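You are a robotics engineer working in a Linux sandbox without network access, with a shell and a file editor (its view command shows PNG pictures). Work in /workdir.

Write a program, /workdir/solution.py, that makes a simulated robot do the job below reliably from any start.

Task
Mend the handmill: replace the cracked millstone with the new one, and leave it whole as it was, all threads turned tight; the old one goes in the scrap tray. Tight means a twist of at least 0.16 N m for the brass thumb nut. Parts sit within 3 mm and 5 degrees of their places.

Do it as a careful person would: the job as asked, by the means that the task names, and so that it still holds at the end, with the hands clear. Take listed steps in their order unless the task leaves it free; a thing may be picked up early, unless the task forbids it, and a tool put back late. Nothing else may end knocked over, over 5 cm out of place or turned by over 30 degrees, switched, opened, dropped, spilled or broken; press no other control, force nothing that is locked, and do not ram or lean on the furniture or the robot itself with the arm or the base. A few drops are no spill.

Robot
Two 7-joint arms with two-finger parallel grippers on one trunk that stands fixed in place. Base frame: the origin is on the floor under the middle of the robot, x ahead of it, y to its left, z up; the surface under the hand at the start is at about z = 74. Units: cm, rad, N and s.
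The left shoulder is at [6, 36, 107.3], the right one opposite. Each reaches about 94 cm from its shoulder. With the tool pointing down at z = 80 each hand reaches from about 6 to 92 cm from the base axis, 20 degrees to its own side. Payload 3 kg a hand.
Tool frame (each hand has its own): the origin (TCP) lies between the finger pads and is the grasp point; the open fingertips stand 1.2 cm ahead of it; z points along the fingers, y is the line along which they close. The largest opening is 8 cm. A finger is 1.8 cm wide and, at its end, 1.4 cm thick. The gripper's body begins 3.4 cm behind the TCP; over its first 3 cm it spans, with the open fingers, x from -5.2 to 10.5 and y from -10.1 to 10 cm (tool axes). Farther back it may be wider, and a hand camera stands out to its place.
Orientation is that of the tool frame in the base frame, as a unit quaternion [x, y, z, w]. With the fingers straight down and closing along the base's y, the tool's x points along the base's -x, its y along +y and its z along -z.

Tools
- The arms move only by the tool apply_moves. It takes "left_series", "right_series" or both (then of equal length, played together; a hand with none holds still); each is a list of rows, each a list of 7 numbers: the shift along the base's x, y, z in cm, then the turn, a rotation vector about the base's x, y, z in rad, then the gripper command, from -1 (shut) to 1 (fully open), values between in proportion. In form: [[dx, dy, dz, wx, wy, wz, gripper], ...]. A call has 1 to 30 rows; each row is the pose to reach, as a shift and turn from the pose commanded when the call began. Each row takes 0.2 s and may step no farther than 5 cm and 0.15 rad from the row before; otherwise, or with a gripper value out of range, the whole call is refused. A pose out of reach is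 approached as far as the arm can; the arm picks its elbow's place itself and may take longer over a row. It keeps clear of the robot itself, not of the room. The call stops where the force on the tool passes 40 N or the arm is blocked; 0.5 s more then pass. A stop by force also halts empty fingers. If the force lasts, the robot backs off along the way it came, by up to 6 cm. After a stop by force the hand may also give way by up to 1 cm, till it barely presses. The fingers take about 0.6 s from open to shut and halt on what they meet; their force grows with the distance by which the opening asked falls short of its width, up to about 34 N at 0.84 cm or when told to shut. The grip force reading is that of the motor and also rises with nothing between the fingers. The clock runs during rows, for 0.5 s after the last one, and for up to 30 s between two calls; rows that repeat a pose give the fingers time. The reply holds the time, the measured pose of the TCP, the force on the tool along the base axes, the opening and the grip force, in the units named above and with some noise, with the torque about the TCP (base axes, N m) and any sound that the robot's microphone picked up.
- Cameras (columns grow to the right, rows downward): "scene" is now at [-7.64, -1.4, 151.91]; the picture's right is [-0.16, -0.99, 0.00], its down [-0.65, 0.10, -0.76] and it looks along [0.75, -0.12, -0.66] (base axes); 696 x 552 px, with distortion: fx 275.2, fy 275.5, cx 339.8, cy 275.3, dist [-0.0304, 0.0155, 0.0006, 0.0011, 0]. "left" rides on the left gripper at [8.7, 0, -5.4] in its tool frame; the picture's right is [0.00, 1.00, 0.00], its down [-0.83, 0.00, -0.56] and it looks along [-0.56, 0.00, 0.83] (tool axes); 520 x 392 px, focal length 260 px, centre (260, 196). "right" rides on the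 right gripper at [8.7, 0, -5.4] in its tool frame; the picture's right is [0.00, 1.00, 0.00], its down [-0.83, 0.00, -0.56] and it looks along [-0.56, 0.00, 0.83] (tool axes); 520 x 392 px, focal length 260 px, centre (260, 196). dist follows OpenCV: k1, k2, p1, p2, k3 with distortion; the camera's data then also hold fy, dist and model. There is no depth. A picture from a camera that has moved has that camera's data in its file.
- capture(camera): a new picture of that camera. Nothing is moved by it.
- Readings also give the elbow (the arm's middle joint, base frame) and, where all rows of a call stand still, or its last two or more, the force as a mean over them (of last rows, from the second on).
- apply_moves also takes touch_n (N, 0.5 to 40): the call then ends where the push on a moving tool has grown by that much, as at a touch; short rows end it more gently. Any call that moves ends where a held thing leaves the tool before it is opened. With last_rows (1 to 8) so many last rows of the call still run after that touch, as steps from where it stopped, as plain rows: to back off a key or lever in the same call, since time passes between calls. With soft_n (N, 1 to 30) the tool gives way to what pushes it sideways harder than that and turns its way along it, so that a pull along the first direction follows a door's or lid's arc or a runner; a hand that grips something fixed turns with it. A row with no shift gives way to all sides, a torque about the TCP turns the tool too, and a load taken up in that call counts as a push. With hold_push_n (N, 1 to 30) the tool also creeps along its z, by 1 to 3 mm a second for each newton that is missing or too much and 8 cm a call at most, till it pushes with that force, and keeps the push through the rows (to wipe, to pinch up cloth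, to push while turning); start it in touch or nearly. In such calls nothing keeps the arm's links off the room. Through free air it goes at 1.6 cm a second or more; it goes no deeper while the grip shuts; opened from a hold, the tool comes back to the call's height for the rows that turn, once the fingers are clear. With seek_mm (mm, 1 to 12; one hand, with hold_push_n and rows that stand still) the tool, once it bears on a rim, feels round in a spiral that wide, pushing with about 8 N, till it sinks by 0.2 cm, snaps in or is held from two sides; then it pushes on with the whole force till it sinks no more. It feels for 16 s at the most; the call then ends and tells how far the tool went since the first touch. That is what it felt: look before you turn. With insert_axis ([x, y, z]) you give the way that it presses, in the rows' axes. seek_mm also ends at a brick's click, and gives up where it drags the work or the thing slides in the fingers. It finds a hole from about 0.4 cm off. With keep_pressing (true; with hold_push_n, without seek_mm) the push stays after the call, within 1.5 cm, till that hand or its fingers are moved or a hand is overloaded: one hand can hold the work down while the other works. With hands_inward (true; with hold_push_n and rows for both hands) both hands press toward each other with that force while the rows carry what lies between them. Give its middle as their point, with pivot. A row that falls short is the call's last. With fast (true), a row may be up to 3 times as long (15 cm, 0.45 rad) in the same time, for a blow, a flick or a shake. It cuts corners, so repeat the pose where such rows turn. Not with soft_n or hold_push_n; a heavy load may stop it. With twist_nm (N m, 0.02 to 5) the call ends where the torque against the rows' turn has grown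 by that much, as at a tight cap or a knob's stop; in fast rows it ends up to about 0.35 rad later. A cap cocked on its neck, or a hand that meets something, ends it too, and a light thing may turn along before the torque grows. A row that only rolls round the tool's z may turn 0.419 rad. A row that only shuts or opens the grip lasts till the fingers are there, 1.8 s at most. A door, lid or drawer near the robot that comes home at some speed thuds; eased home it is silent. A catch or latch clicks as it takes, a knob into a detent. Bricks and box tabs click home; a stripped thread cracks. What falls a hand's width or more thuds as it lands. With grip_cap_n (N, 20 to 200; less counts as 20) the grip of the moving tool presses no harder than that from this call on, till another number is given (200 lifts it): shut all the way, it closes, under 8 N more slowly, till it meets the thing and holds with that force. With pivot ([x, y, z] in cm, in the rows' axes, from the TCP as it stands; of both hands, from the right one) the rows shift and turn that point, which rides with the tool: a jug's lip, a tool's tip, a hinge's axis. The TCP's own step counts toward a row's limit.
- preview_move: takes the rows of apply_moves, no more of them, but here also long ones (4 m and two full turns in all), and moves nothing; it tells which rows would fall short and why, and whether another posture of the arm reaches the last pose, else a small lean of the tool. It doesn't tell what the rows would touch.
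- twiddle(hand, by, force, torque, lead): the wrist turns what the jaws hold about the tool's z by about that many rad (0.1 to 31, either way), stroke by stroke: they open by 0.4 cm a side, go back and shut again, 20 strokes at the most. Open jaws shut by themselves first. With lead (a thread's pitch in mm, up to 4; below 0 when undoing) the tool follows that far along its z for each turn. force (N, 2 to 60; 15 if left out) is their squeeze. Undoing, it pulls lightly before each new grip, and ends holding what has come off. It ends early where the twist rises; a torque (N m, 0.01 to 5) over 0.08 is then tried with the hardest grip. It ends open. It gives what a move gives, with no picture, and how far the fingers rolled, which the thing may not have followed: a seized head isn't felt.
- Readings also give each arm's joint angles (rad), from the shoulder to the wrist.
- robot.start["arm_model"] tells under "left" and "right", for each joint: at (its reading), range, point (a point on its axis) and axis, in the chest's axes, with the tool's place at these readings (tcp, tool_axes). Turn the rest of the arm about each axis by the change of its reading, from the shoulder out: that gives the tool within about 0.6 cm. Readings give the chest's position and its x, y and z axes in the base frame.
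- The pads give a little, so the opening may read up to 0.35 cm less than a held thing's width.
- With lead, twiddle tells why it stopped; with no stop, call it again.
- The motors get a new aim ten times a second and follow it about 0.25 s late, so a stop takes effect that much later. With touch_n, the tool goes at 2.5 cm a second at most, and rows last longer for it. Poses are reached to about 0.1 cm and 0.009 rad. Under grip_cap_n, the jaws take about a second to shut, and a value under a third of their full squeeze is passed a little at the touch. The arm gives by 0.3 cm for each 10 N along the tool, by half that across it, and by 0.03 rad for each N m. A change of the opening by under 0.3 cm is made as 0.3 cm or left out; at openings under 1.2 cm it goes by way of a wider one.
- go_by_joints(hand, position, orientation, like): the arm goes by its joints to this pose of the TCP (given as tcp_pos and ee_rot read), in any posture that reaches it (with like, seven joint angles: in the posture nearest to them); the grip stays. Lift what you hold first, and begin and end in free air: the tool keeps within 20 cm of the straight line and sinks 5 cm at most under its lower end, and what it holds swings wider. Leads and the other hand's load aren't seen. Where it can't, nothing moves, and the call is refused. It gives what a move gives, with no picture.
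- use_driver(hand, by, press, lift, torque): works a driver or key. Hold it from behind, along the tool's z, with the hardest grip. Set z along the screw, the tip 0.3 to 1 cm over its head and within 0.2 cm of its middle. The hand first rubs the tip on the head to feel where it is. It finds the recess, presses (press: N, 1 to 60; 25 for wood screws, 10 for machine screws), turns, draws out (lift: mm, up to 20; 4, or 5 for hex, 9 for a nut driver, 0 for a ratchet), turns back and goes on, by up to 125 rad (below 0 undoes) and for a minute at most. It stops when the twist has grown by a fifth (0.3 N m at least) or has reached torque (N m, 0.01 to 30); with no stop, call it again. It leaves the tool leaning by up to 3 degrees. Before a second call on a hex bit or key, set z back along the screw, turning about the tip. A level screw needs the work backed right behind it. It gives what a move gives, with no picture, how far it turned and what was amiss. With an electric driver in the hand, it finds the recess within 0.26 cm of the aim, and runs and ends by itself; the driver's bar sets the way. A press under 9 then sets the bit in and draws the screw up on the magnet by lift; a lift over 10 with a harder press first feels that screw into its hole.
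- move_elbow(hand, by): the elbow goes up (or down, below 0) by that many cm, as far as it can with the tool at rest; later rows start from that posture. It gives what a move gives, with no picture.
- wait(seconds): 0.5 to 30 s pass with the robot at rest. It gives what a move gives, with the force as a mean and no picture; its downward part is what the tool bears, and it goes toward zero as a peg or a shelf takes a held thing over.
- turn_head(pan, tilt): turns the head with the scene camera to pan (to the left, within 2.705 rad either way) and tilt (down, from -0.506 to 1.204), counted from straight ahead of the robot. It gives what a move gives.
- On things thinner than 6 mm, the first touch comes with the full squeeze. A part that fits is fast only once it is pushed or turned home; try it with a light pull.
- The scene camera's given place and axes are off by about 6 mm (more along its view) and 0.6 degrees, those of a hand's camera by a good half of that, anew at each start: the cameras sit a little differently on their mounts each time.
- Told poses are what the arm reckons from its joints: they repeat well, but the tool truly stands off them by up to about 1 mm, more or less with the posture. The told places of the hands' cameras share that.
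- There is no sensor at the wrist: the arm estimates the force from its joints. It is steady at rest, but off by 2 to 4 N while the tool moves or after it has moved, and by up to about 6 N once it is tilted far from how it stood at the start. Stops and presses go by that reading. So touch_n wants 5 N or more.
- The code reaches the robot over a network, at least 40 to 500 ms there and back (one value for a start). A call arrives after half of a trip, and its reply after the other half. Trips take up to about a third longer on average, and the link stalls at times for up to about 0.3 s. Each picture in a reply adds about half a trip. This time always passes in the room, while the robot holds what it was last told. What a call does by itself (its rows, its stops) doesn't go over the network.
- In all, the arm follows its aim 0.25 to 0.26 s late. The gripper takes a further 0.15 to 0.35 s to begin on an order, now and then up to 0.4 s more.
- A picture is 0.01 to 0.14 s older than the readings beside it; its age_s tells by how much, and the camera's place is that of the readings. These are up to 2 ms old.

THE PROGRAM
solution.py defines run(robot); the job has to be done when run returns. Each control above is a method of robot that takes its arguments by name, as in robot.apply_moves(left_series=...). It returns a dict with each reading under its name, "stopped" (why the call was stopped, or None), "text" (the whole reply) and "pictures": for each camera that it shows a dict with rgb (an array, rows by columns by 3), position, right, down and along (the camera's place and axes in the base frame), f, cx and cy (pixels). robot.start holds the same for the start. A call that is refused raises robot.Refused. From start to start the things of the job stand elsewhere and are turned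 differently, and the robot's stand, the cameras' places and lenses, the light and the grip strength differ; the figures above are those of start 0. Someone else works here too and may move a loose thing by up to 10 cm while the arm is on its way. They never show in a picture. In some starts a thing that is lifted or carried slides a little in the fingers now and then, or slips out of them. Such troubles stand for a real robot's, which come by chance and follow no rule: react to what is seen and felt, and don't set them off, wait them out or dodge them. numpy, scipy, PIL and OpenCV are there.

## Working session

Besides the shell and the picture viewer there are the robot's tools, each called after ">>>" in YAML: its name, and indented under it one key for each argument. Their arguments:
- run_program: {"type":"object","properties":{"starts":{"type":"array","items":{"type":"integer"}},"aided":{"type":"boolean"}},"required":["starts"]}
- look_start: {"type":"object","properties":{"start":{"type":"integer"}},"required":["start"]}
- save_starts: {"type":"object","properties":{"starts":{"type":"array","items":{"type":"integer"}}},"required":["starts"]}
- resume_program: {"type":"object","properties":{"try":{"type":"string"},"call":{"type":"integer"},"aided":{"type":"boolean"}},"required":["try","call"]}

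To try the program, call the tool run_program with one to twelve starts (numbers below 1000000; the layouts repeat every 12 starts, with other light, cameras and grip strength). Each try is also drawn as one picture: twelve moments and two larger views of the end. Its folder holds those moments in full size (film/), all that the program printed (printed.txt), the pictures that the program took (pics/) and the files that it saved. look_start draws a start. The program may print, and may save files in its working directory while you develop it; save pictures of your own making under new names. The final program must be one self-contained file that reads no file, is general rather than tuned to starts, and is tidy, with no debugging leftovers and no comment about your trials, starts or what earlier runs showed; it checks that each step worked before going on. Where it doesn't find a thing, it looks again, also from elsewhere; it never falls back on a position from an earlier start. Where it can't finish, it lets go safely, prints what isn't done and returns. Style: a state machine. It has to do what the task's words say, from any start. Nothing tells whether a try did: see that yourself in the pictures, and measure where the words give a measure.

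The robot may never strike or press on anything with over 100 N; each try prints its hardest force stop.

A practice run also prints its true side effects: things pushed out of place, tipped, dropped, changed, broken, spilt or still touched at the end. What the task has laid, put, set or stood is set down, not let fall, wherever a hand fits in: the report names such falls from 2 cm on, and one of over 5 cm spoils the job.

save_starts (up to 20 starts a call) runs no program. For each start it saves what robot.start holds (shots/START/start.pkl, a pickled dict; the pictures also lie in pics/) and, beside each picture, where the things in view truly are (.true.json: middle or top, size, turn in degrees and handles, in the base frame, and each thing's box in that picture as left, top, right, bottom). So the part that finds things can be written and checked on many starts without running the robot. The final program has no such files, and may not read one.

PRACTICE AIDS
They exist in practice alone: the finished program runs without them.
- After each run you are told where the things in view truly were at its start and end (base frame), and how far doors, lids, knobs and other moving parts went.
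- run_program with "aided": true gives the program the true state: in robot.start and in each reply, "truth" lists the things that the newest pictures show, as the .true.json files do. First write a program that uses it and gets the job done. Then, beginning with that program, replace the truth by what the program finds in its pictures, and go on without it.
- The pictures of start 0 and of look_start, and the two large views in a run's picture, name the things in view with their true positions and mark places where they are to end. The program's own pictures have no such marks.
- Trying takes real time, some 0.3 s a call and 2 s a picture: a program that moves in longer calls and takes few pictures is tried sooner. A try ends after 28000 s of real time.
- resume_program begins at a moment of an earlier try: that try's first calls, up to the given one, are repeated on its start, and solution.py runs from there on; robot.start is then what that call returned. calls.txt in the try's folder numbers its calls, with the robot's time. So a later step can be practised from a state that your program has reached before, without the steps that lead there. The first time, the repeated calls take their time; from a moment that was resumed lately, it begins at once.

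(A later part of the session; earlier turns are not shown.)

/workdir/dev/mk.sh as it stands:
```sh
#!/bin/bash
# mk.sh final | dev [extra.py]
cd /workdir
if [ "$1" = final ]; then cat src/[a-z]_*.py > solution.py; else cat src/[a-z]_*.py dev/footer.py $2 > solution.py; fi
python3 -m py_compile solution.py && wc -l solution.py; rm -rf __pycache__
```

```bash
cd /workdir && cat src/d_bench.py src/e_arm.py
```

```text
# ---------------------------------------------------------------- the things and where they are

Place = Enum("Place", "UNKNOWN TABLE TRAY MILL ASTRAY HAND")
Pinch = namedtuple("Pinch", "point yaws width cost")


class Thing:
    """period is the turn after which it looks the same; seat and mouth are the heights over the
    table at which it sits in the mill and at which it begins to fit on."""

    def __init__(self, name, shape, period, seat=None, mouth=None, pinches=()):
        self.name, self.shape, self.period = name, shape, period
        self.seat, self.mouth, self.pinches = seat, mouth, pinches
        self.pose, self.place, self.views, self.first_yaw = None, Place.UNKNOWN, [], 0.0
        self.moves = 0
        self.fallen = False  # it has left the fingers, and hasn't been set down properly since
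        self.setbacks = []  # how the tool stood when something went wrong with it

    @property
    def middle(self):
        return apply(self.pose, self.shape.middle)

    @property
    def top(self):
        return apply(self.pose, self.shape.skin)[:, 2].max()


class Bench:
    """What is known of the table and the things on it."""

    def __init__(self):
        boss = [Pinch((0, 0, 3.1), around(4), 4.6, 0)]
        self.mill = Thing("mill", FRAME, np.pi / 2)
        self.tray = Thing("scrap tray", TRAY, np.pi)
        self.old = Thing("cracked stone", STONE, np.pi / 2, 5.0, SPINDLE_TOP, boss)
        self.new = Thing("new stone", STONE, np.pi / 2, 5.0, SPINDLE_TOP, boss)
        self.crank = Thing("crank", CRANK, 2 * np.pi, 7.2, 9.4, [
            Pinch((8, 0, 6.2), around(2) + np.pi / 2, 2.0, 0), Pinch((8, 0, 6.2), around(16), 2.0, 2),
            Pinch((5.2, 0, 0.65), around(2), 2.14, 3), Pinch((0, 0, 0.65), around(2), 6.6, 3)])
        self.hopper = Thing("hopper", HOPPER, np.pi, 8.8, 13.65, [
            Pinch((0, 0, 4.9), around(16), 1.8, 0), Pinch((0, 0, 0.1), around(16), 4.3, 3)])
        self.nut = Thing("thumb nut", NUT, 0, 14.85, SPINDLE_TOP, [
            Pinch((0, 0, 1.35), around(16), 3.13, 0), Pinch((0, 0, 0.85), around(16), 3.13, 1)])
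        self.stack = [self.new, self.crank, self.hopper, self.nut]
        self.parts = [self.old, *self.stack]
        self.things = [self.mill, self.tray, *self.parts]
        self.z = 74.0
        self.cells = np.stack(np.mgrid[30:130, -90:90], -1)
        self.table, self.top, self.clutter = None, None, []

    def points(self, mask):
        return np.c_[self.cells[mask], np.full(mask.sum(), self.z)]

    @property
    def ground(self):
        return [(self.table, level(z=self.z))]

    def solids(self, *without):
        return self.clutter + [(t.shape, t.pose) for t in self.things
                               if t.place is not Place.UNKNOWN and t not in without]

    def at(self, *places):
        return [part for part in self.parts if part.place in places]

    def loose(self):
        return [thing for thing in self.things[1:] if thing.place in (Place.TABLE, Place.TRAY, Place.ASTRAY)]

    def height_of(self, point, *without):
        """How far a point is over whatever lies under it."""
        return min(30 * shape.hit(apply(inverse(T), point), -30 * T[2:3, :3])[0][0]
                   for shape, T in self.solids(*without) + self.ground)

    def seat_of(self, part):
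        """Where a part belongs in the mill; the crank goes by the stone that it sits on."""
        yaw = part.first_yaw
        if part is self.crank and self.new.place is Place.MILL:
            yaw += wrap(yaw_of(self.new.pose) - yaw, np.pi / 2)
        return level(*self.mill.pose[:3, 3] + part.seat * UP, yaw)

    def bare_cells(self, views):
        """The largest patch of the table's plane that shows bare wood, and all cells that nothing known hides."""
        points = self.points(np.ones(self.cells.shape[:2], bool))
        seen = np.array([view.shows(points, self.solids()) for view in views])
        wood = np.array([view.colours[view.pixels(points)[:2]] == WOOD for view in views])
        wood, seen = ((a & seen).any(0).reshape(self.cells.shape[:2]) for a in (wood, seen))
        labels, _ = ndimage.label(ndimage.binary_opening(wood, np.ones((4, 4))))
        return labels == max(np.bincount(labels[labels > 0], minlength=1).argmax(), 1), seen

    def map_table(self, views):
        x, y = self.cells[self.bare_cells(views)[0]].T
        if len(x) < 1000:
            return False
        (front, back), (right, left) = (
            (np.percentile([a[b == line].min() for line in set(b)], 60),
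             np.percentile([a[b == line].max() for line in set(b)], rank)) for a, b, rank in ((x, y, 80), (y, x, 30)))
        self.table = Shape(WOOD, block(front, back, right, left, -4, 0))
        self.top = ((self.cells >= (front, right)) & (self.cells <= (back, left))).all(-1)
        return True

    def map_clutter(self, views):
        """Whatever is on the table, is larger than a part and isn't known counts as a tall obstacle."""
        self.clutter = []
        bare, seen = self.bare_cells(views)
        covered = ndimage.binary_closing(seen & ~bare, np.ones((9, 9))) & ~bare & self.top
        labels, count = ndimage.label(ndimage.binary_opening(covered, np.ones((13, 13))))
        for label in range(1, count + 1):
            outline = cv2.approxPolyDP(cv2.convexHull(np.float32(self.cells[labels == label])), 0.8, True)
            self.clutter.append((Shape(UNKNOWN, upright_prism(outline[:, 0], 0, 28)), level(z=self.z)))

    def put(self, thing, T, views):
        """Note a thing's pose, and the kind of place that this is."""
        thing.place, thing.pose, thing.views = Place.ASTRAY, T, list(views)
        if tilt_of(T) > 0.08:
            return
        if thing.seat and apart(T, self.seat_of(thing)) < 0.4:
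            thing.place, thing.pose = Place.MILL, level(*self.seat_of(thing)[:3, 3], yaw_of(T))
            if thing is self.crank and self.new.place is Place.MILL:  # the two turn as one
                self.new.pose = level(*self.new.pose[:3, 3], yaw_of(T))
        elif thing.seat and self.in_tray(thing):
            thing.place, thing.pose = Place.TRAY, standing(T, self.z + 0.4)
        elif abs(T[2, 3] - self.z) < 0.35:
            thing.place, thing.pose = Place.TABLE, standing(T, T[2, 3])

    def in_tray(self, part):
        skin = apply(inverse(self.tray.pose) @ part.pose, part.shape.skin)
        return (abs(skin[:, :2]) < TRAY.high[:2]).all() and skin[:, 2].min() < 1.0

    def nut_in_hopper(self):
        x, y, z = apply(inverse(self.hopper.pose), self.nut.middle)
        return self.nut.place is Place.ASTRAY and np.hypot(x, y) < 3.9 and 1.5 < z < 5.5

    def locate(self, thing, views, any_way=False):
        """Search the views for a thing. Returns its likeliest pose, or None, and whether that is sure."""
        shape, others = thing.shape, self.solids(thing)
        scene, ground = others + self.ground, self.points(self.top)
        guesses = [(T, UPRIGHT) for T in search(views, shape, scene, ground, True)]
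        if any_way:
            tumbled = search(views, shape, scene, ground, False)
            tumbled += [T @ CRANK_OVER for T in tumbled if thing is self.crank]
            guesses += itertools.product((thing.pose, self.seat_of(thing), *tumbled), (ANY_WAY, ABOUT_SO))
        matches = []
        for T, spread in guesses:
            match = refine(views, shape, T, others, spread, ROUGH[2:] if spread is ABOUT_SO else ROUGH)
            play = gap([(shape, match.pose)], scene) if any_way else 0
            if not (any_way and sunken(shape, match.pose, scene)):
                matches.append(match if abs(play) < 0.5 else match._replace(evidence=match.evidence / 2))
        if not matches:
            return None, False
        T = self.tell_apart(thing, likeliest(matches).pose, views, any_way)
        if thing.pose is not None:
            T = spun_towards(T, thing.pose, thing.period)
        return T, presence(views, shape, T, scene) > 1

    def tell_apart(self, thing, T, views, any_way):
        """Choose among poses that look almost alike: the hopper's turns, and the nut's two ways up."""
        if thing is self.hopper:
            return best_spin(views, HOPPER, T, self.solids(thing), thing.period)
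        if thing is self.nut and any_way:
            ways, spread, middle = (T, T @ NUT_OVER), ANY_WAY, apply(T, NUT.middle)
            height = self.height_of(middle, thing)
            if abs(T[2, 2]) > 0.97 and 0.1 < height < 1.6:
                flat = level(*middle - height * UP)
                ways, spread = (flat, lying(flat, NUT, (np.pi, 0, 0))), UPRIGHT
            return likeliest(refine(views, NUT, P, self.solids(thing), spread, blurs)
                             for P in ways for blurs in (ROUGH, ROUGH[3:])).pose
        return T

    def note_stack(self, views):
        """Note how the parts are turned in the mill as it stands at first."""
        for part in (self.old, self.crank, self.hopper, self.nut):
            self.put(part, self.seat_of(part), [])
        for part in (self.crank, self.hopper):
            part.pose = best_spin(views, part.shape, part.pose, self.solids(part, self.old), part.period)
            part.first_yaw = yaw_of(part.pose)
        self.old.first_yaw = self.new.first_yaw = self.crank.first_yaw
        self.old.pose = self.seat_of(self.old)

    def fit_mill(self, views, blurs, calibrate=False):
        """Measure the mill's pose, with all that sits in it. Returns the change of the mount, and the support."""
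        members, start = [self.mill, *self.at(Place.MILL)], self.mill.pose

        def arrange(x):
            change = start @ level(*x[:4]) @ inverse(start)
            return [(t.shape, change @ t.pose) for t in members], pose(x[4:7], x[7:]) if calibrate else np.eye(4)
        spread = [0.5, 0.5, 0.5, 0.02, 0.4, 0.4, 0.8] + [0.008] * 3 if calibrate else [0.05, 0.05, 0.02, 0.001]
        x, borne_out = fit(views, arrange, spread, blurs, self.solids(*members))
        (placed, mount), support = arrange(x), borne_out.mean()
        if support > 0.25:
            for thing, (_, T) in zip(members, placed):
                thing.pose = T
        return mount, support

    def confirm(self, thing, view, blurs=FINE):
        """Measure a resting thing anew, if the view shows it about where it was."""
        if thing.place is Place.MILL:
            self.fit_mill([view], FINE)
        spread = {Place.MILL: ON_SPINDLE, Place.ASTRAY: ANY_WAY}.get(thing.place, UPRIGHT)
        views, others = [*thing.views[-3:], view], self.solids(thing)
        scene, astray = others + self.ground, thing.place is Place.ASTRAY
        T = refine(views, thing.shape, thing.pose, others, spread, blurs).pose
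        T = self.tell_apart(thing, T, views, astray or thing.fallen and len(views) > 1)
        seen = presence([view], thing.shape, T, scene) > (0.8 if astray else 1)
        if seen and not (astray and sunken(thing.shape, T, scene)):
            self.put(thing, T, views)
        else:
            thing.place = Place.UNKNOWN
        return thing.place is not Place.UNKNOWN

    def check_bystanders(self, view, *without):
        """Whether the loose things in view are where they were; those that aren't are looked for."""
        unmoved = True
        for thing in self.loose():
            if thing not in without:
                others = self.solids(thing) + self.ground
                in_view = view.shows(apply(thing.pose, thing.shape.skin) + 0.2 * UP, others + view.fingers)
                if in_view.mean() > 0.7 and presence([view], thing.shape, thing.pose, others) < 0.8:
                    self.spot_again(thing, view)
                    unmoved = False
        return unmoved

    def spot_again(self, thing, view):
        thing.place = Place.UNKNOWN
        T, sure = self.locate(thing, [view])
        if sure:
            self.put(thing, T, [view])
        return sure


# ---------------------------------------------------------------- the arms

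class Trouble(Exception):
    """A step didn't go as it should."""


class Arm:
    """One arm with its hand and camera. The readings are shared by both arms."""

    ROLL = 2.55
    ELBOW_UP = [0.0, -0.3, 0.0, 2.2, 0.0, 1.2, 0.0]

    def __init__(self, robot, readings, name):
        self.robot, self.readings, self.name = robot, readings, name
        self.side = 1 if name == "left" else -1
        self.shoulder = np.add(readings["chest position"], readings["arm_model"][name]["point"][0])
        self.home = tool_pose(self.shoulder + (46, -4 * self.side, 6), 0)
        self.mount, self.clarity, self.opening = np.eye(4), 0.9, 8.0

    def read(self, what):
        return self.readings[f"{self.name}_{what}"]

    @property
    def pose(self):
        return pose(self.read("tcp_pos"), Rotation.from_quat(self.read("ee_rot")).as_rotvec())

    @property
    def width(self):
        return self.read("grip_width")

    def from_shoulder(self, T):
        return T[:3, 3] - 20.7 * T[:3, 2] - self.shoulder

    def spare_reach(self, T):
        line = self.from_shoulder(T)
        ahead = line @ T[:3, 2]
        return 71.9 - np.hypot(ahead, norm(line - ahead * T[:3, 2]) - 8.8)

    def roll(self, T):
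        """How far the wrist is rolled from the middle of its range."""
        x, y, _ = (0.4 * UP - unit(self.from_shoulder(T) * (1, 1, 0))) @ T[:3, :3]
        return wrap(np.arctan2(y, x) + self.side * np.pi / 4)

    def strain(self, T):
        """How awkward a pose is for the arm; infinite if it can't be taken."""
        spare, roll, lean = self.spare_reach(T), abs(self.roll(T)), np.pi - tilt_of(T)
        if spare < 0.3 or roll > self.ROLL + 0.2 or lean > 1.3:
            return np.inf
        return 0.25 * max(4 - spare, 0) + 0.5 * (roll / self.ROLL) ** 4 + 2 * lean + 2 * max(-T[2, 0], 0)

    def body(self, T, opening):
        """The hand and the wrist; the more the tool points outward, the less sure is the wrist's side."""
        yaw, outward = self.roll(T) - self.side * np.pi / 4, unit(self.from_shoulder(T)[:2]) @ T[:2, 2]
        doubts = (-outward, outward) if outward > 0.2 else (0,)
        return [(fingers(opening), T), (PALM, T)] + [(WRIST, T @ level(yaw=yaw + 1.3 * doubt)) for doubt in doubts]

    def coordinates(self, T):
        """Position, swing from the vertical, and yaw as the wrist has to be wound for it."""
        swing = unit(np.cross(-UP, T[:3, 2])) * (np.pi - tilt_of(T))
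        x, y, _ = (pose(turn=-swing) @ T)[:3, 1]
        line = self.from_shoulder(T)
        wound = np.arctan2(line[1], line[0]) + self.roll(T) - self.side * np.pi / 4
        return np.r_[T[:3, 3], swing, wound + wrap(np.arctan2(-x, y) - wound)]

    def line(self, A, B, step):
        a, b = self.coordinates(A), self.coordinates(B)
        count = 1 + int(max(norm((b - a)[:3]) / step, (norm((b - a)[3:6]) + abs((b - a)[6])) / 0.14))
        return [pose(c[:3], c[3:6]) @ tool_pose((0, 0, 0), c[6]) for c in np.linspace(a, b, count + 1)]

    def call(self, control, **arguments):
        reply = getattr(self.robot, control)(**arguments)
        self.readings.update(reply)
        if "left the tool" in (reply["stopped"] or ""):
            raise Trouble("a part slipped from the fingers")
        return reply

    def series(self, steps):
        return {f"{self.name}_series": [[*map(float, shift), *map(float, turn), self.opening / 4 - 1]
                                        for shift, turn in steps]}

    def send(self, steps, **options):
        return self.call("apply_moves", **self.series(steps), **options)["stopped"]

    def can_pass(self, *poses):
        way = [self.pose]
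        for T in poses:
            way += self.line(way[-1], T, 10)[:0:-9][::-1]
        steps = [difference(way[0], way[0])]
        for T in way[1:]:
            shift, turn = difference(way[0], T)
            steps.append((shift, min(turn, turn - 2 * np.pi * unit(turn), key=lambda t: norm(t - steps[-1][1]))))
        return "fall short" not in self.robot.preview_move(**self.series(steps[1:]))["text"]

    def move(self, poses, step, **options):
        """Go straight from pose to pose. Returns why the move was stopped, or None."""
        way = [self.pose]
        for T in poses:
            way += self.line(way[-1], T, step)[1:]
        for i in range(0, len(way) - 1, 21):
            stopped = self.send([difference(way[i], P) for P in way[i + 1:i + 22]], **options)
            if stopped:
                return stopped
        shift, turn = difference(self.pose, way[-1])
        return "out of reach" if norm(shift) > 0.7 or norm(turn) > 0.06 else None

    def feel(self, T, force=8, step=0.5):
        """Go slowly, and stop at a touch. Returns whether the way was free."""
        return not self.move([T], step, touch_n=force)

    def go(self, *poses, step=4.0, **options):
        stopped = self.move(poses, step, **options)
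        if stopped:
            raise Trouble(f"the {self.name} hand didn't get through: {stopped}")

    def creep(self, T, force=10):
        self.go(T, step=0.5, touch_n=force)

    def settle(self, T):
        for _ in range(3):
            shift, turn = difference(self.pose, T)
            if norm(shift * (1, 1, 0.4)) > 0.06 or norm(turn) > 0.01:
                self.creep(T)

    def straighten(self):
        """At home, bring the elbow back up from wherever it has drifted."""
        self.call("go_by_joints", hand=self.name, position=self.home[:3, 3].tolist(),
                  orientation=Rotation.from_matrix(self.home[:3, :3]).as_quat().tolist(), like=self.ELBOW_UP)

    def open(self, opening):
        self.opening = min(opening, 8.0)
        self.send([((0, 0, 0), (0, 0, 0))])

    def wind(self, way, pitch=0.0):
        """Roll the wrist to one end (1 is anticlockwise from above) along a thread. Returns the rise."""
        angle = way * self.ROLL - self.roll(self.pose)
        angles = np.linspace(0, angle, 2 + int(abs(angle) / 0.4))[1:]
        if self.send([(pitch * a / (2 * np.pi) * UP, a * UP) for a in angles]):
            raise Trouble("the wrist was stopped while turning the nut")
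        return pitch * angle / (2 * np.pi)

    def look(self):
        picture = self.call("capture", camera=self.name)["pictures"][self.name]
        return View(picture, self.mount, self.pose, round(self.width, 1), self.clarity)

    def viewpoints(self, target, distance, floor):
        """Poses in reach and no lower than floor, from which the camera sees a point from three sides."""
        outward = unit((target - self.shoulder) * (1, 1, 0))
        for turn, lean in ((0.0, 0.0), (1.5, 0.0), (2.85, 0.6)):
            T = tool_pose(target, np.arctan2(outward[1], outward[0]) - self.side * turn, lean)
            T = T @ pose((0.45 * distance - 8.7, 0, 5.4 - 0.9 * distance))
            T[2, 3] = max(T[2, 3], floor + 4 * lean)
            for _ in range(80):
                if self.spare_reach(T) < 1.5:
                    T = moved(T, -0.5 * outward)
            yield T
```

```bash
cd /workdir && cat src/f_plan.py
```

```text
# ---------------------------------------------------------------- planning

Plan = namedtuple("Plan", "arm part grasp width opening aim goal")


def cheapest_first(options):
    """Those options that are possible at all, by the cost with which each begins."""
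    return sorted((option for option in options if np.isfinite(option[0])), key=lambda option: option[0])


def grasps(bench, part):
    """The tool's poses in a part's frame, each with its cost, the width held and the opening."""
    asides = (0, -0.55, 0.55) if part.place is Place.ASTRAY else (0,)
    for pinch, aside, back, play in itertools.product(part.pinches, asides, (0, 0.55, 1.05), (2.4, 0.9)):
        cost = pinch.cost + 2 * abs(aside) + 2.5 * back + 0.6 * (play < 1)
        for yaw, lean in itertools.product(pinch.yaws, around(20)):
            grasp = tool_pose(pinch.point, yaw, lean) @ pose((aside, 0, -back))
            yield cost, grasp, pinch.width, min(pinch.width + play, 8.0)
    if part is bench.nut:
        yield from trough_grasps(bench.mill, part)


def trough_grasps(mill, nut):
    """For a nut in the mill's trough: grasps with both fingers down in it, closing along it."""
    wheel = apply(nut.pose, (0, 0, 1.1))
    out = (wheel - mill.middle) * (1, 1, 0)
    if abs(norm(out) - TROUGH) < 2:
        leans, asides = (-0.4, -0.2, 0, 0.2, 0.4), (-0.3, -0.15, 0, 0.15)
        for turn, lean, back, aside in itertools.product(around(2), leans, (0.6, 0.95), asides):
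            point = wheel + (TROUGH + aside) * unit(out) - out
            grasp = inverse(nut.pose) @ tool_pose(point, np.arctan2(out[1], out[0]) + turn, lean) @ level(z=-back)
            width = round(np.ptp(apply(inverse(grasp), NUT.skin)[:, 1]), 1)
            yield 4 + back, grasp, width, width + 0.8


def hover(bench, T):
    """The pose over T from which the hand looks before it goes down."""
    return raised(T, max(6.0, bench.z + 12 - T[2, 3]))


def over_spindle(bench, part, P):
    """How far a part at P has to rise to pass over the spindle."""
    return max(bench.mill.pose[2, 3] + SPINDLE_TOP + 2.2 - apply(P, part.shape.skin)[:, 2].min(), 0)


def route(bench, arm, T, held):
    """Poses on the way to T, straight or bowed, each raised till it is clear.

    held is the plan of a carried part. That goes low, but over the tops of all loose things
    nearby, since those may have been moved.
    """
    obstacles = bench.solids(held and held.part) + bench.ground
    if held:
        obstacles += [(bench.table, level(z=bench.z + 1.3))]
        obstacles += [(Shape(UNKNOWN, drum(thing.shape.radius + 9, -8, thing.top + 0.8 - bench.z)),
                       level(*thing.middle[:2], bench.z)) for thing in bench.loose()]

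    def is_clear(P):
        carried = [(held.part.shape, P @ inverse(held.grasp))] if held else []
        return gap(carried, obstacles) > 1.9 and gap(arm.body(P, round(arm.width)), obstacles) > 1.2

    def climb(poses):
        height = poses[0][2, 3]
        for P in poses:
            height = height if held else max(height, P[2, 3])
            while not is_clear(at_height(P, height)):
                height += 1
            yield height

    def bowed(by):
        line = arm.line(arm.pose, T, 2.0 if held else 3.0)
        line = [moved(P, (-by * np.sin(a), 0, 0)) for P, a in zip(line, np.linspace(0, np.pi, len(line)))]
        heights = np.minimum([*climb(line)], [*climb(line[::-1])][::-1])
        return list(map(at_height, line, ndimage.maximum_filter(heights, 5 if held else 1)))
    way = min(bowed(0), bowed(4), key=lambda poses: max(P[2, 3] for P in poses))
    if any(P[2, 3] > bench.z + 45 for P in way):
        raise Trouble("there is no clear way for the hand")
    return way if apart(arm.pose, way[0]) > 0.1 else way[1:]


def crowding(bench, arm, part, P, grasp, opening):
    """How tight it is for the open hand on its way down to a part at P; infinite if it doesn't fit."""
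    least, leeway = 3.0, 0.5 if part.place is Place.HAND else 0
    for height in (0, 0.8, 1.6, 2.4, 3.2, 4.2, 5.4, 7, 10):
        body = arm.body(raised(P @ grasp, height), opening)
        if gap(body, bench.ground) + leeway < 0.03 or gap(body, [(part.shape, P)]) + leeway < 0.15:
            return np.inf
        least = min(least, gap(body, bench.solids(part)))
        if least < 0.08:
            return np.inf
    return max(1.5 - least, 0) + 5 * max(0.5 - least, 0)


def effort(bench, arm, part, P, grasp, high):
    """The strain of holding a part at P, and over it; more for a way that has gone wrong before."""
    T, rise = P @ grasp, over_spindle(bench, part, P) if high else 6.0
    setbacks = sum(np.allclose(T[:3, :3], S[:3, :3], atol=0.25) for S in part.setbacks)
    return max(arm.strain(T), arm.strain(raised(T, rise))) + 1.5 * setbacks


def squarely(grasp):
    """Whether a grasp holds the nut so that the wrist can turn it on its thread."""
    return np.pi - tilt_of(grasp) < 0.06 and norm(grasp[:2, 3]) < 0.25


def free_spots(bench, arms, part):
    """Upright poses on the table with their costs: near, roomy, far from its edges and well in the arms' reach."""
    shape, grip = part.shape, pose(part.pinches[0].point, (0, np.pi, 0))
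    points = bench.points(bench.top & (bench.cells % 2 == 0).all(-1))
    edge = -bench.table.pieces[0].sideways(points)
    siting = 0.06 * norm(points - bench.mill.pose[:3, 3]) + 0.02 * norm(points - part.middle)
    siting += 0.02 * np.maximum(20 - edge, 0) ** 2
    siting += sum(4 * (norm(points - other.middle) < 17) for other in bench.at(Place.ASTRAY) if other is not part)
    spots = []
    for yaw in yaw_of(part.pose) + around(4):
        T = level(yaw=yaw) @ pose(-shape.middle * (1, 1, 0))
        outline = apply(T, shape.skin[::12] * (1, 1, 0)) + 0.3 * UP
        spread = (points[:, None] + outline).reshape(-1, 3)
        room = np.min([other.distance(apply(inverse(P), spread), 8.0).reshape(len(points), -1).min(1)
                       for other, P in bench.solids(part)], 0)
        spare = np.min([[arm.spare_reach(pose(p) @ T @ grip) for p in points] for arm in arms], 0)
        cost = siting + 0.04 * (8 - room) ** 2 + 0.05 * np.maximum(7 - spare, 0) ** 2
        cost[(room < 2) | (edge < shape.radius + 3)] = np.inf
        for _ in range(6):
            best = cost.argmin()
            spots.append((cost[best], pose(points[best]) @ T))
            cost[norm(points - points[best]) < 7] = np.inf
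    return [(cost, P) for cost, P in spots if gap([(shape, P)], bench.solids(part)) > 1.5]


def pouring(bench, spots):
    """The hopper laid over so that the nut slides out of it: far over, and not towards the robot, if that can be."""
    for (cost, goal), tilt in itertools.product(spots, (2.1, 1.8, 1.2)):
        side = unit((apply(goal @ inverse(bench.hopper.pose), bench.nut.middle) - goal[:3, 3]) * (1, 1, 0))
        if tilt > tilt_of(bench.hopper.pose) + 0.4:
            yield cost + 3 * max(-side[0], 0) + 3 * (2.1 - tilt), lying(goal, HOPPER, tilt * np.cross(UP, side))


def goals(bench, arms, part, aim):
    """The poses in which a part may be put at a kind of place, with their costs."""
    if aim is Place.TABLE:
        return free_spots(bench, arms, part)
    if aim is Place.ASTRAY:
        return list(pouring(bench, free_spots(bench, arms, part)))
    if aim is Place.TRAY:
        return [(0, bench.tray.pose @ level(z=0.4, yaw=yaw)) for yaw in around(16)]
    ways = {bench.new: 4, bench.nut: 16}.get(part, 1)
    return [(0, bench.seat_of(part) @ level(yaw=yaw)) for yaw in around(ways)]


def tipped(goal, part, grasp):
    """Where the hand can't lean so far that a part stands at its goal: poses short of that, with their costs."""
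    ahead = (goal @ grasp)[:3, 2]
    for limit in (1.25, 0.95, 0.7, 0.48):
        short = np.pi - tilt_of(goal @ grasp) - limit
        if short > 0:
            yield 3 + 10 * short, lying(goal, part.shape, short * unit(np.cross(UP, ahead)))


def best_plan(bench, part, aim, picks):
    """The cheapest way to a goal from picks, which are (cost, arm, grasp, width, opening), or None."""
    held, high = part.place is Place.HAND, Place.MILL in (aim, part.place)
    arms, handing_over = {pick[1] for pick in picks}, part.place is Place.TABLE and not bench.at(Place.ASTRAY)
    ends = {arm: goals(bench, arms if handing_over else [arm], part, aim) for arm in arms}
    picks = [(cost + (0 if held else effort(bench, arm, part, part.pose, grasp, high)), arm, grasp, *rest)
             for cost, arm, grasp, *rest in picks if squarely(grasp) or not (part is bench.nut and high)]
    best, least = None, np.inf
    for cost, arm, grasp, width, opening in cheapest_first(picks):
        if not held and any(cost + extra < least for extra, _ in ends[arm]):
            cost += crowding(bench, arm, part, part.pose, grasp, opening)
        options = [(cost + extra, goal) for extra, goal in ends[arm] if cost + extra < least]
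        if aim is Place.TABLE and tilt_of(part.pose) > 0.5:
            options += [(total + more, P) for total, goal in options for more, P in tipped(goal, part, grasp)]
        roll = arm.roll(part.pose @ grasp)
        options = [(total + effort(bench, arm, part, goal, grasp, high) + 0.15 * abs(arm.roll(goal @ grasp) - roll),
                    goal) for total, goal in options if total < least]
        for total, goal in cheapest_first(options):
            total += crowding(bench, arm, part, goal, grasp, opening) if total < least else 0
            if total < least:
                if arm.can_pass(part.pose @ grasp, goal @ grasp):
                    best, least = Plan(arm, part, grasp, width, opening, aim, goal), total - 0.4
                elif not arm.can_pass(part.pose @ grasp):
                    break
    return best
```

```bash
cd /workdir && cat src/g_job.py
```

```text
# ---------------------------------------------------------------- the job

State = Enum("State", "SURVEY CALIBRATE DECIDE DOUBT FIND APPROACH GRIP UNSCREW LIFT CARRY SET_DOWN FIT "
                      "SCREW TIGHTEN RELEASE INSPECT RECOVER DONE GIVE_UP")


class Mending:
    """The state machine. Each state is the method of its name, and returns the next state."""

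    def __init__(self, robot):
        readings = dict(robot.start)
        self.robot, self.bench = robot, Bench()
        self.arms = [Arm(robot, readings, name) for name in ("left", "right")]
        self.plan, self.tight, self.problem, self.doubts = None, False, "", 0

    def run(self):
        state, troubles = State.SURVEY, 0
        for _ in range(400):
            try:
                state = getattr(self, state.name.lower())()
            except (Trouble, self.robot.Refused) as trouble:
                self.problem, troubles = str(trouble), troubles + 1
                state = State.RECOVER if troubles < 25 else State.GIVE_UP
            if state in (State.DONE, State.GIVE_UP):
                break
        self.finish(state is State.DONE)

    # -------- what several states share

    @property
    def load(self):
        return next(iter(self.bench.at(Place.HAND)), None)

    def make_way(self, working=None):
        for arm in self.arms:
            if arm is not working and apart(arm.pose, arm.home) > 1:
                self.travel(arm, arm.home)
                arm.straighten()

    def travel(self, arm, T):
        """Go over whatever is in the way to a pose, and gently down to it; the other arm makes way first."""
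        if T is not arm.home:
            self.make_way(arm)
        way = route(self.bench, arm, T, self.plan if self.load else None)
        arm.go(*way, step=2.5 if self.load else 4.0)
        if apart(way[-1], T) > 0.1:
            arm.creep(T)

    def look_round(self, arm, target, distance):
        views = []
        for T in arm.viewpoints(target, distance, self.bench.z + 21):
            self.travel(arm, T)
            if arm.opening < 8:
                arm.open(8.0)
            views.append(arm.look())
        return views

    def nearest_arm(self, point):
        return min(self.arms, key=lambda arm: norm(point - arm.shoulder))

    def lies_as_planned(self, view, blurs):
        part, before = self.plan.part, self.plan.part.pose
        there = self.bench.confirm(part, view, blurs)
        shift, turn = difference(before, part.pose)
        return there and norm(shift) < 1.5 and norm(turn) < 0.25

    def holds(self):
        return abs(self.plan.arm.width - self.plan.width) < 0.45

    def check_width(self):
        if not self.holds():
            raise Trouble(f"the {self.plan.part.name} isn't between the fingers")

    def check_load(self):
        """Feel that the part is still held, and see how it lies in the fingers."""
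        self.check_width()
        arm, part = self.plan.arm, self.plan.part
        view, others = arm.look(), self.bench.solids(part)

        def seen(sink, swing, spread, blurs=NEAR):
            guess = view.tool @ pose((0, 0, sink), (0, swing, 0)) @ inverse(self.plan.grasp)
            match = refine([view], part.shape, guess, others, spread, blurs, view.tool)
            pads = apply(inverse(match.pose) @ view.tool, [(0, arm.width / 2, 0), (0, -arm.width / 2, 0)])
            return match if part.shape.distance(pads).max() < 1.5 else Match(guess, 0, -np.inf)
        best = likeliest([seen(0, 0, IN_FINGERS, NEAR[3:]), seen(0.3, 0, IN_FINGERS)])
        if best.support < 0.45:
            slides = itertools.product((-0.3, 0.1, 0.6, 1.1, 1.6), (-0.25, 0, 0.25), (IN_FINGERS, ASKEW))
            best = likeliest([best, *itertools.starmap(seen, slides)])
        if best.support > 0.25:
            self.plan = self.plan._replace(grasp=inverse(best.pose) @ view.tool)
        elif self.plan.aim is Place.MILL:
            raise Trouble(f"the {part.name} can't be made out in the fingers")
        part.pose = self.held_pose()
        return view

    def held_pose(self):
        return self.plan.arm.pose @ inverse(self.plan.grasp)

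    def redirect(self, *aims):
        """Choose a new goal for the part that is held."""
        arm, part, grasp, width = self.plan[:4]
        part.pose = self.held_pose()
        for aim in aims:
            plan = best_plan(self.bench, part, aim, [(0, arm, grasp, width, width + 0.9)])
            if plan:
                self.plan = plan
                return State.CARRY
        self.problem = f"there is nowhere to put the {part.name}"
        return State.GIVE_UP

    def jobs(self):
        """The moves (part, place) that would bring the work on, the most pressing first."""
        bench = self.bench
        built = list(itertools.takewhile(self.sits_right, bench.stack))
        blocking = [part for part in bench.at(Place.MILL) if part not in built]
        astray = bench.at(Place.ASTRAY) + [part for part in bench.at(Place.TRAY) if part is not bench.old]
        if bench.nut_in_hopper():
            yield from ((bench.nut, Place.TABLE), (bench.hopper, Place.ASTRAY))
        if astray:
            others = [(norm((other.middle - part.middle)[:2]), other) for part in astray
                      for other in bench.at(Place.TABLE, Place.TRAY) + bench.at(Place.MILL)[-1:]]
            in_the_way = [other for distance, other in cheapest_first(others) if 0 < distance < 15]
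            for part in sorted(astray, key=lambda part: -part.middle[2]) + in_the_way:
                yield from self.ways_aside(part)
        elif blocking:
            yield from self.ways_aside(blocking[-1])
        else:
            if bench.old.place is not Place.TRAY or bench.old.fallen:
                yield bench.old, Place.TRAY
            yield from itertools.product(bench.stack[len(built):][:1], (Place.MILL, Place.TABLE))
            if bench.old.place is not Place.TRAY:
                yield bench.old, Place.TABLE

    def ways_aside(self, part):
        if part is self.bench.old and part.place is not Place.TRAY:
            yield part, Place.TRAY
        yield part, Place.TABLE

    def sits_right(self, part):
        off = wrap(yaw_of(part.pose) - part.first_yaw, part.period) if part.period else 0
        return part.place is Place.MILL and abs(off) < np.radians(4.5) and not part.fallen

    # -------- the states

    def survey(self):
        """Find the table, the mill, the tray and the new stone from above."""
        bench, views = self.bench, []
        for inward, ahead in ((0, 0), (12, 4), (-12, 8)):
            for arm in self.arms:
                arm.go(arm.home)
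            for arm in self.arms:
                if inward:
                    arm.go(moved(arm.home, (ahead, -arm.side * inward, 0)))
                views.append(arm.look())
            if bench.map_table(views):
                for thing in (bench.mill, bench.tray, bench.new):
                    if thing is bench.new:
                        bench.note_stack(views)
                        bench.map_clutter(views)
                    T, sure = bench.locate(thing, views)
                    if not sure:
                        self.problem = f"the {thing.name} wasn't found"
                        break
                    bench.put(thing, standing(T, bench.z), [])
                else:
                    return State.CALIBRATE
        return State.GIVE_UP

    def calibrate(self):
        """Each hand looks at the mill from three sides, which tells its place and the camera's."""
        bench = self.bench
        for arm in sorted(self.arms, key=lambda arm: -norm(bench.mill.middle - arm.shoulder)):
            views = self.look_round(arm, bench.hopper.middle, 17)
            change, support = bench.fit_mill(views, (8, 6, 4, *FINE), calibrate=True)
            if support <= 0.25:
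                raise Trouble("the mill doesn't look as it should")
            arm.mount, arm.clarity = arm.mount @ change, min(support / 0.52, 1)
            for view in views:
                view.camera = view.told @ arm.mount
            bench.note_stack(views)
        bench.z = bench.mill.pose[2, 3]
        return State.DECIDE

    def decide(self):
        """Choose the next part to move, and the hand, grasp and goal for it."""
        if any(thing.place is Place.UNKNOWN for thing in self.bench.things):
            return State.FIND
        jobs = list(self.jobs())
        if not jobs and self.tight:
            return State.INSPECT
        self.make_way()
        for part, aim in jobs or [(self.bench.nut, Place.MILL)]:
            if part.moves > 14:
                self.problem = f"moving the {part.name} again and again doesn't help"
                continue
            picks = [(cost, arm, *rest) for cost, *rest in grasps(self.bench, part) for arm in self.arms]
            self.plan = best_plan(self.bench, part, aim, picks)
            if self.plan:
                part.moves += 1
                return State.APPROACH
            self.problem = f"no hand can get at the {part.name}"
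        return State.DOUBT

    def doubt(self):
        """With no move left, have the stray parts looked at afresh before giving up."""
        astray, self.doubts = self.bench.at(Place.ASTRAY), self.doubts + 1
        if not astray or self.doubts > 3:
            return State.GIVE_UP
        for part in astray:
            part.place = Place.UNKNOWN
        return State.FIND

    def find(self):
        """Look for a missing thing from several sides: where it last was, then all over the table."""
        bench = self.bench
        thing = next(thing for thing in bench.things if thing.place is Place.UNKNOWN)
        middle = bench.mill.pose[:3, 3]
        targets = [np.r_[thing.middle[:2], bench.z + 3]] + [middle + (0, y, 3) for y in (-22, 22, 0, -48, 48)]
        for _ in range(10):
            if not targets:
                break
            target = targets.pop(0)
            views = self.look_round(self.nearest_arm(target), target, 27)
            bench.check_bystanders(views[-1])
            T, sure = bench.locate(thing, views, any_way=thing is not bench.tray)
            if T is not None and norm((apply(T, thing.shape.middle) - target)[:2]) > 10:
                thing.pose = T
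                targets.insert(0 if sure else len(targets), thing.middle)
            elif sure:
                bench.put(thing, T, views)
                return State.DECIDE
        self.problem = f"the {thing.name} can't be found"
        return State.GIVE_UP

    def approach(self):
        """Bring the open hand over the part, and see that it is still there."""
        arm, part, grasp = self.plan[:3]
        self.travel(arm, hover(self.bench, part.pose @ grasp))
        arm.open(self.plan.opening)
        view = arm.look()
        there = self.lies_as_planned(view, (8, 5, *FINE))
        return State.GRIP if self.bench.check_bystanders(view, part) and there else State.DECIDE

    def grip(self):
        """Go down round the part, look once more, and shut the fingers."""
        arm, part, grasp = self.plan[:3]
        arm.creep(at_height(part.pose @ grasp, arm.pose[2, 3]))
        if not arm.feel(part.pose @ grasp) and apart(arm.pose, part.pose @ grasp) > 0.4:
            raise Trouble(f"the hand met something on its way to the {part.name}")
        if not self.lies_as_planned(arm.look(), FINE):
            raise Trouble(f"the {part.name} is no longer where it was")
        arm.settle(part.pose @ grasp)
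        arm.open(0.0)
        self.check_width()
        if part is self.bench.nut and part.place is Place.MILL:
            return State.TIGHTEN if self.plan.aim is Place.MILL else State.UNSCREW
        return State.LIFT

    def unscrew(self):
        """Turn the nut stroke by stroke, till it comes away with a light pull."""
        arm, self.tight = self.plan.arm, False
        position = arm.pose[:3, 3]
        for _ in range(11):
            position[2] += arm.wind(1, PITCH)
            risen = (self.held_pose() - self.bench.seat_of(self.bench.nut))[2, 3]
            if risen > THREAD - 0.25 and arm.feel(raised(arm.pose, 0.6), 6, 0.125):
                return State.LIFT
            self.grip_again(position, -1)
        raise Trouble("the nut doesn't come off")

    def grip_again(self, position, way):
        arm = self.plan.arm
        arm.open(self.plan.width + 1.1)
        arm.wind(way)
        arm.settle(tool_pose(position, arm.coordinates(arm.pose)[6]))
        arm.open(0.0)
        self.check_width()

    def lift(self):
        """Draw the part straight up, off the spindle if it is on it. One that slides isn't taken to the mill."""
        bench, (arm, part, grasp) = self.bench, self.plan[:3]
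        origin = part.pose
        on_spindle = norm((origin - bench.mill.pose)[:2, 3]) < 3
        rise = over_spindle(bench, part, self.held_pose()) if on_spindle else 2.5
        if not arm.feel(raised(arm.pose, rise), 8 if part is bench.nut else 20):
            if part is bench.nut and on_spindle:
                return State.UNSCREW
            raise Trouble(f"the {part.name} sticks")
        if part is bench.hopper and bench.nut_in_hopper():
            bench.nut.place, bench.nut.pose = Place.UNKNOWN, self.plan.goal
        part.place = Place.HAND
        self.check_load()
        if self.plan.aim is Place.MILL and apart(grasp, self.plan.grasp) > 0.6:
            self.plan = self.plan._replace(aim=Place.TABLE, goal=origin)
            return State.SET_DOWN
        return State.CARRY

    def carry(self):
        """Bring the part over its goal."""
        arm, part, grasp, _, _, aim, goal = self.plan
        rise = over_spindle(self.bench, part, goal) if aim is Place.MILL else 3.5
        T = raised(goal @ grasp, rise)
        if aim is Place.ASTRAY:  # what is to be poured out is tilted only when it is low over the table
            self.travel(arm, moved(arm.pose, difference(arm.pose, raised(T, 1))[0]))
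        self.travel(arm, T)
        self.check_width()
        return State.FIT if aim is Place.MILL else State.SET_DOWN

    def set_down(self):
        """See that the place is as it was, and lower the part till it stands."""
        bench, view = self.bench, self.check_load()
        arm, part, grasp, _, _, aim, goal = self.plan
        bench.check_bystanders(view)
        if aim is Place.TRAY:
            if not (bench.confirm(bench.tray, view, (6, *FINE)) or bench.spot_again(bench.tray, view)):
                return self.redirect(Place.TABLE)
            if apart(goal, bench.tray.pose) > 1.2:
                return self.redirect(Place.TRAY, Place.TABLE)
        elif gap([(part.shape, goal)], bench.solids(part)) < 1.0:
            return self.redirect(Place.TABLE)
        arm.creep(raised(goal @ grasp, 0.8))
        arm.feel(raised(goal @ grasp, -0.7), 8 if part.shape is STONE else 6, 0.2)
        if abs((self.held_pose() - goal)[2, 3]) > 0.5:
            raise Trouble(f"the {part.name} didn't come to stand")
        return State.RELEASE

    def align(self, height, offset):
        """Hold the part square over its seat, with its foot at a height over the table."""
        bench, (arm, part) = self.bench, self.plan[:2]
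        for _ in range(4):
            bench.fit_mill([self.check_load()], FINE)
            goal = spun_towards(bench.seat_of(part), part.pose, part.period)
            self.plan = self.plan._replace(goal=goal)
            T = moved(goal @ self.plan.grasp, (*offset, height - part.seat))
            if part is bench.nut:
                if not squarely(self.plan.grasp):
                    raise Trouble("the nut lies askew in the fingers")
                T = tool_pose(T[:3, 3], arm.coordinates(arm.pose)[6])
            near = apart(arm.pose, T) < 0.3
            arm.settle(at_height(T, arm.pose[2, 3]))
            arm.settle(T)
            if near:
                break

    def fit(self):
        """Lower the part over the spindle; where it catches, back off and try a little aside."""
        bench, (arm, part) = self.bench, self.plan[:2]
        if part is bench.nut:
            arm.wind(1)
        for attempt in range(7):
            spiral = 0.08 * attempt ** 0.5 * np.array([np.cos(2.4 * attempt), np.sin(2.4 * attempt)])
            self.align(part.mouth + 0.7, spiral)
            above = arm.pose
            if part is bench.nut:
                if self.start_thread():
                    return State.SCREW
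            else:
                arm.feel(raised(above, part.seat - part.mouth - 1.2), 8, 0.3)
                if (self.held_pose() - self.plan.goal)[2, 3] < 0.3:
                    return State.RELEASE
            arm.creep(at_height(arm.pose, above[2, 3]), 25)
            if part is bench.nut:
                arm.wind(1)
        raise Trouble(f"the {part.name} doesn't go on")

    def start_thread(self):
        """Set the nut on the spindle, give it one stroke, and try with a light pull whether it holds."""
        arm = self.plan.arm
        if arm.feel(raised(arm.pose, -1.6), 6, 0.1):
            return False
        arm.send([(-0.08 * UP, (0, 0, 0))])
        arm.wind(-1, PITCH)
        self.plan.part.pose = self.held_pose()
        return not arm.feel(raised(arm.pose, 0.7), 6, 0.125)

    def screw(self):
        """Run the nut down its thread, short of the last turn."""
        bench, (arm, nut) = self.bench, self.plan[:2]
        seat = bench.seat_of(nut)
        nut.place = Place.ASTRAY
        left = THREAD - PITCH * arm.ROLL / np.pi
        while True:
            self.grip_again(apply(seat, nut.pinches[0].point) + left * UP, 1)
            if left < 1.5 * PITCH:
                return State.TIGHTEN
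            left += arm.wind(-1, PITCH)

    def tighten(self):
        """Turn the nut till it withstands a twist well over the 0.16 N m that count as tight."""
        arm = self.plan.arm
        for _ in range(5):
            reply = arm.call("twiddle", hand=arm.name, by=12, force=60, torque=0.25, lead=10 * PITCH)
            arm.opening = self.plan.opening
            if "rose to the torque" in reply["text"] and reply["fingers rolled"] < 0.3:
                self.tight = True
                return State.RELEASE
        raise Trouble("the nut doesn't get tight")

    def release(self):
        """Let go, draw back, and see that the part stays as it was put."""
        bench, (arm, part) = self.bench, self.plan[:2]
        T = self.plan.goal if self.plan.aim is Place.MILL else self.held_pose()
        arm.open(self.plan.opening)
        bench.put(part, standing(T, self.plan.goal[2, 3]), [])
        arm.creep(hover(bench, arm.pose), 15)
        if bench.confirm(part, arm.look(), (5, *FINE)) and tilt_of(self.plan.goal) < 0.8:
            part.fallen, part.setbacks = False, []
        return State.DECIDE

    def inspect(self):
        """Look the finished mill and the tray over."""
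        bench = self.bench
        for things, distance in (([bench.tray, bench.old], 27), (bench.stack[1:], 19)):
            target = np.mean([thing.middle for thing in things], 0)
            arm = self.nearest_arm(target)
            self.travel(arm, next(arm.viewpoints(target, distance, bench.z + 21)))
            view = arm.look()
            for thing in things:
                bench.confirm(thing, view)
        return State.DECIDE if list(self.jobs()) or bench.tray.place is Place.UNKNOWN else State.DONE

    def recover(self):
        """Put down what is still held; else free the hand, and have the part looked for."""
        if self.plan is None:
            return State.DECIDE if self.bench.nut.views else State.SURVEY
        arm, part = self.plan[:2]
        if self.load and not self.holds():
            part.pose, part.fallen = self.held_pose(), True
        else:
            part.setbacks.append(arm.pose)
            if self.load:
                arm.feel(raised(arm.pose, 1.5), 25)
                return self.redirect(Place.TABLE)
        part.place = Place.UNKNOWN
        arm.open(max(self.plan.opening, arm.width))
        arm.feel(raised(arm.pose, max(self.bench.z + 21 - arm.pose[2, 3], 0)), 20)
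        return State.DECIDE

    def finish(self, done):
        """Let go of anything still held, take the hands away, and say how it went."""
        bench = self.bench
        for arm in self.arms:
            try:
                if self.load and arm is self.plan.arm:
                    arm.feel(raised(arm.pose, bench.z - arm.pose[2, 3]))
                    self.load.place = Place.UNKNOWN
                if arm.opening == 0:
                    arm.open(arm.width + 1.5)
                arm.feel(raised(arm.pose, max(bench.z + 23 - arm.pose[2, 3], 0)), 20)
                arm.go(arm.home)
            except (Trouble, self.robot.Refused) as trouble:
                print(f"The {arm.name} hand couldn't draw back: {trouble}.")
        if done:
            print("The mill is whole and tight with the new stone in it; the cracked one is in the scrap tray.")
            return
        missing = [f"the {part.name} isn't in the mill" for part in bench.stack if part.place is not Place.MILL]
        missing += ["the cracked stone isn't in the tray"] * (bench.old.place is not Place.TRAY)
        missing += ["the nut hasn't been tightened"] * (not self.tight)
        print(f"Not finished, because {self.problem}: {'; '.join(missing) or 'the last check is missing'}.")


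def run(robot):
    Mending(robot).run()
```

```bash
cd /workdir && dev/mk.sh final && grep -nE "open\(|pickle|truth|\.load\(|print\(|savez|imwrite" solution.py | grep -v "arm.open\|def open" ; python3 -m pyflakes solution.py 2>/dev/null; tail -5 solution.py; cp solution.py dev/final_v1.py
```

```text
1576 solution.py
1565:                print(f"The {arm.name} hand couldn't draw back: {trouble}.")
1567:            print("The mill is whole and tight with the new stone in it; the cracked one is in the scrap tray.")
1572:        print(f"Not finished, because {self.problem}: {'; '.join(missing) or 'the last check is missing'}.")
        print(f"Not finished, because {self.problem}: {'; '.join(missing) or 'the last check is missing'}.")


def run(robot):
    Mending(robot).run()
```

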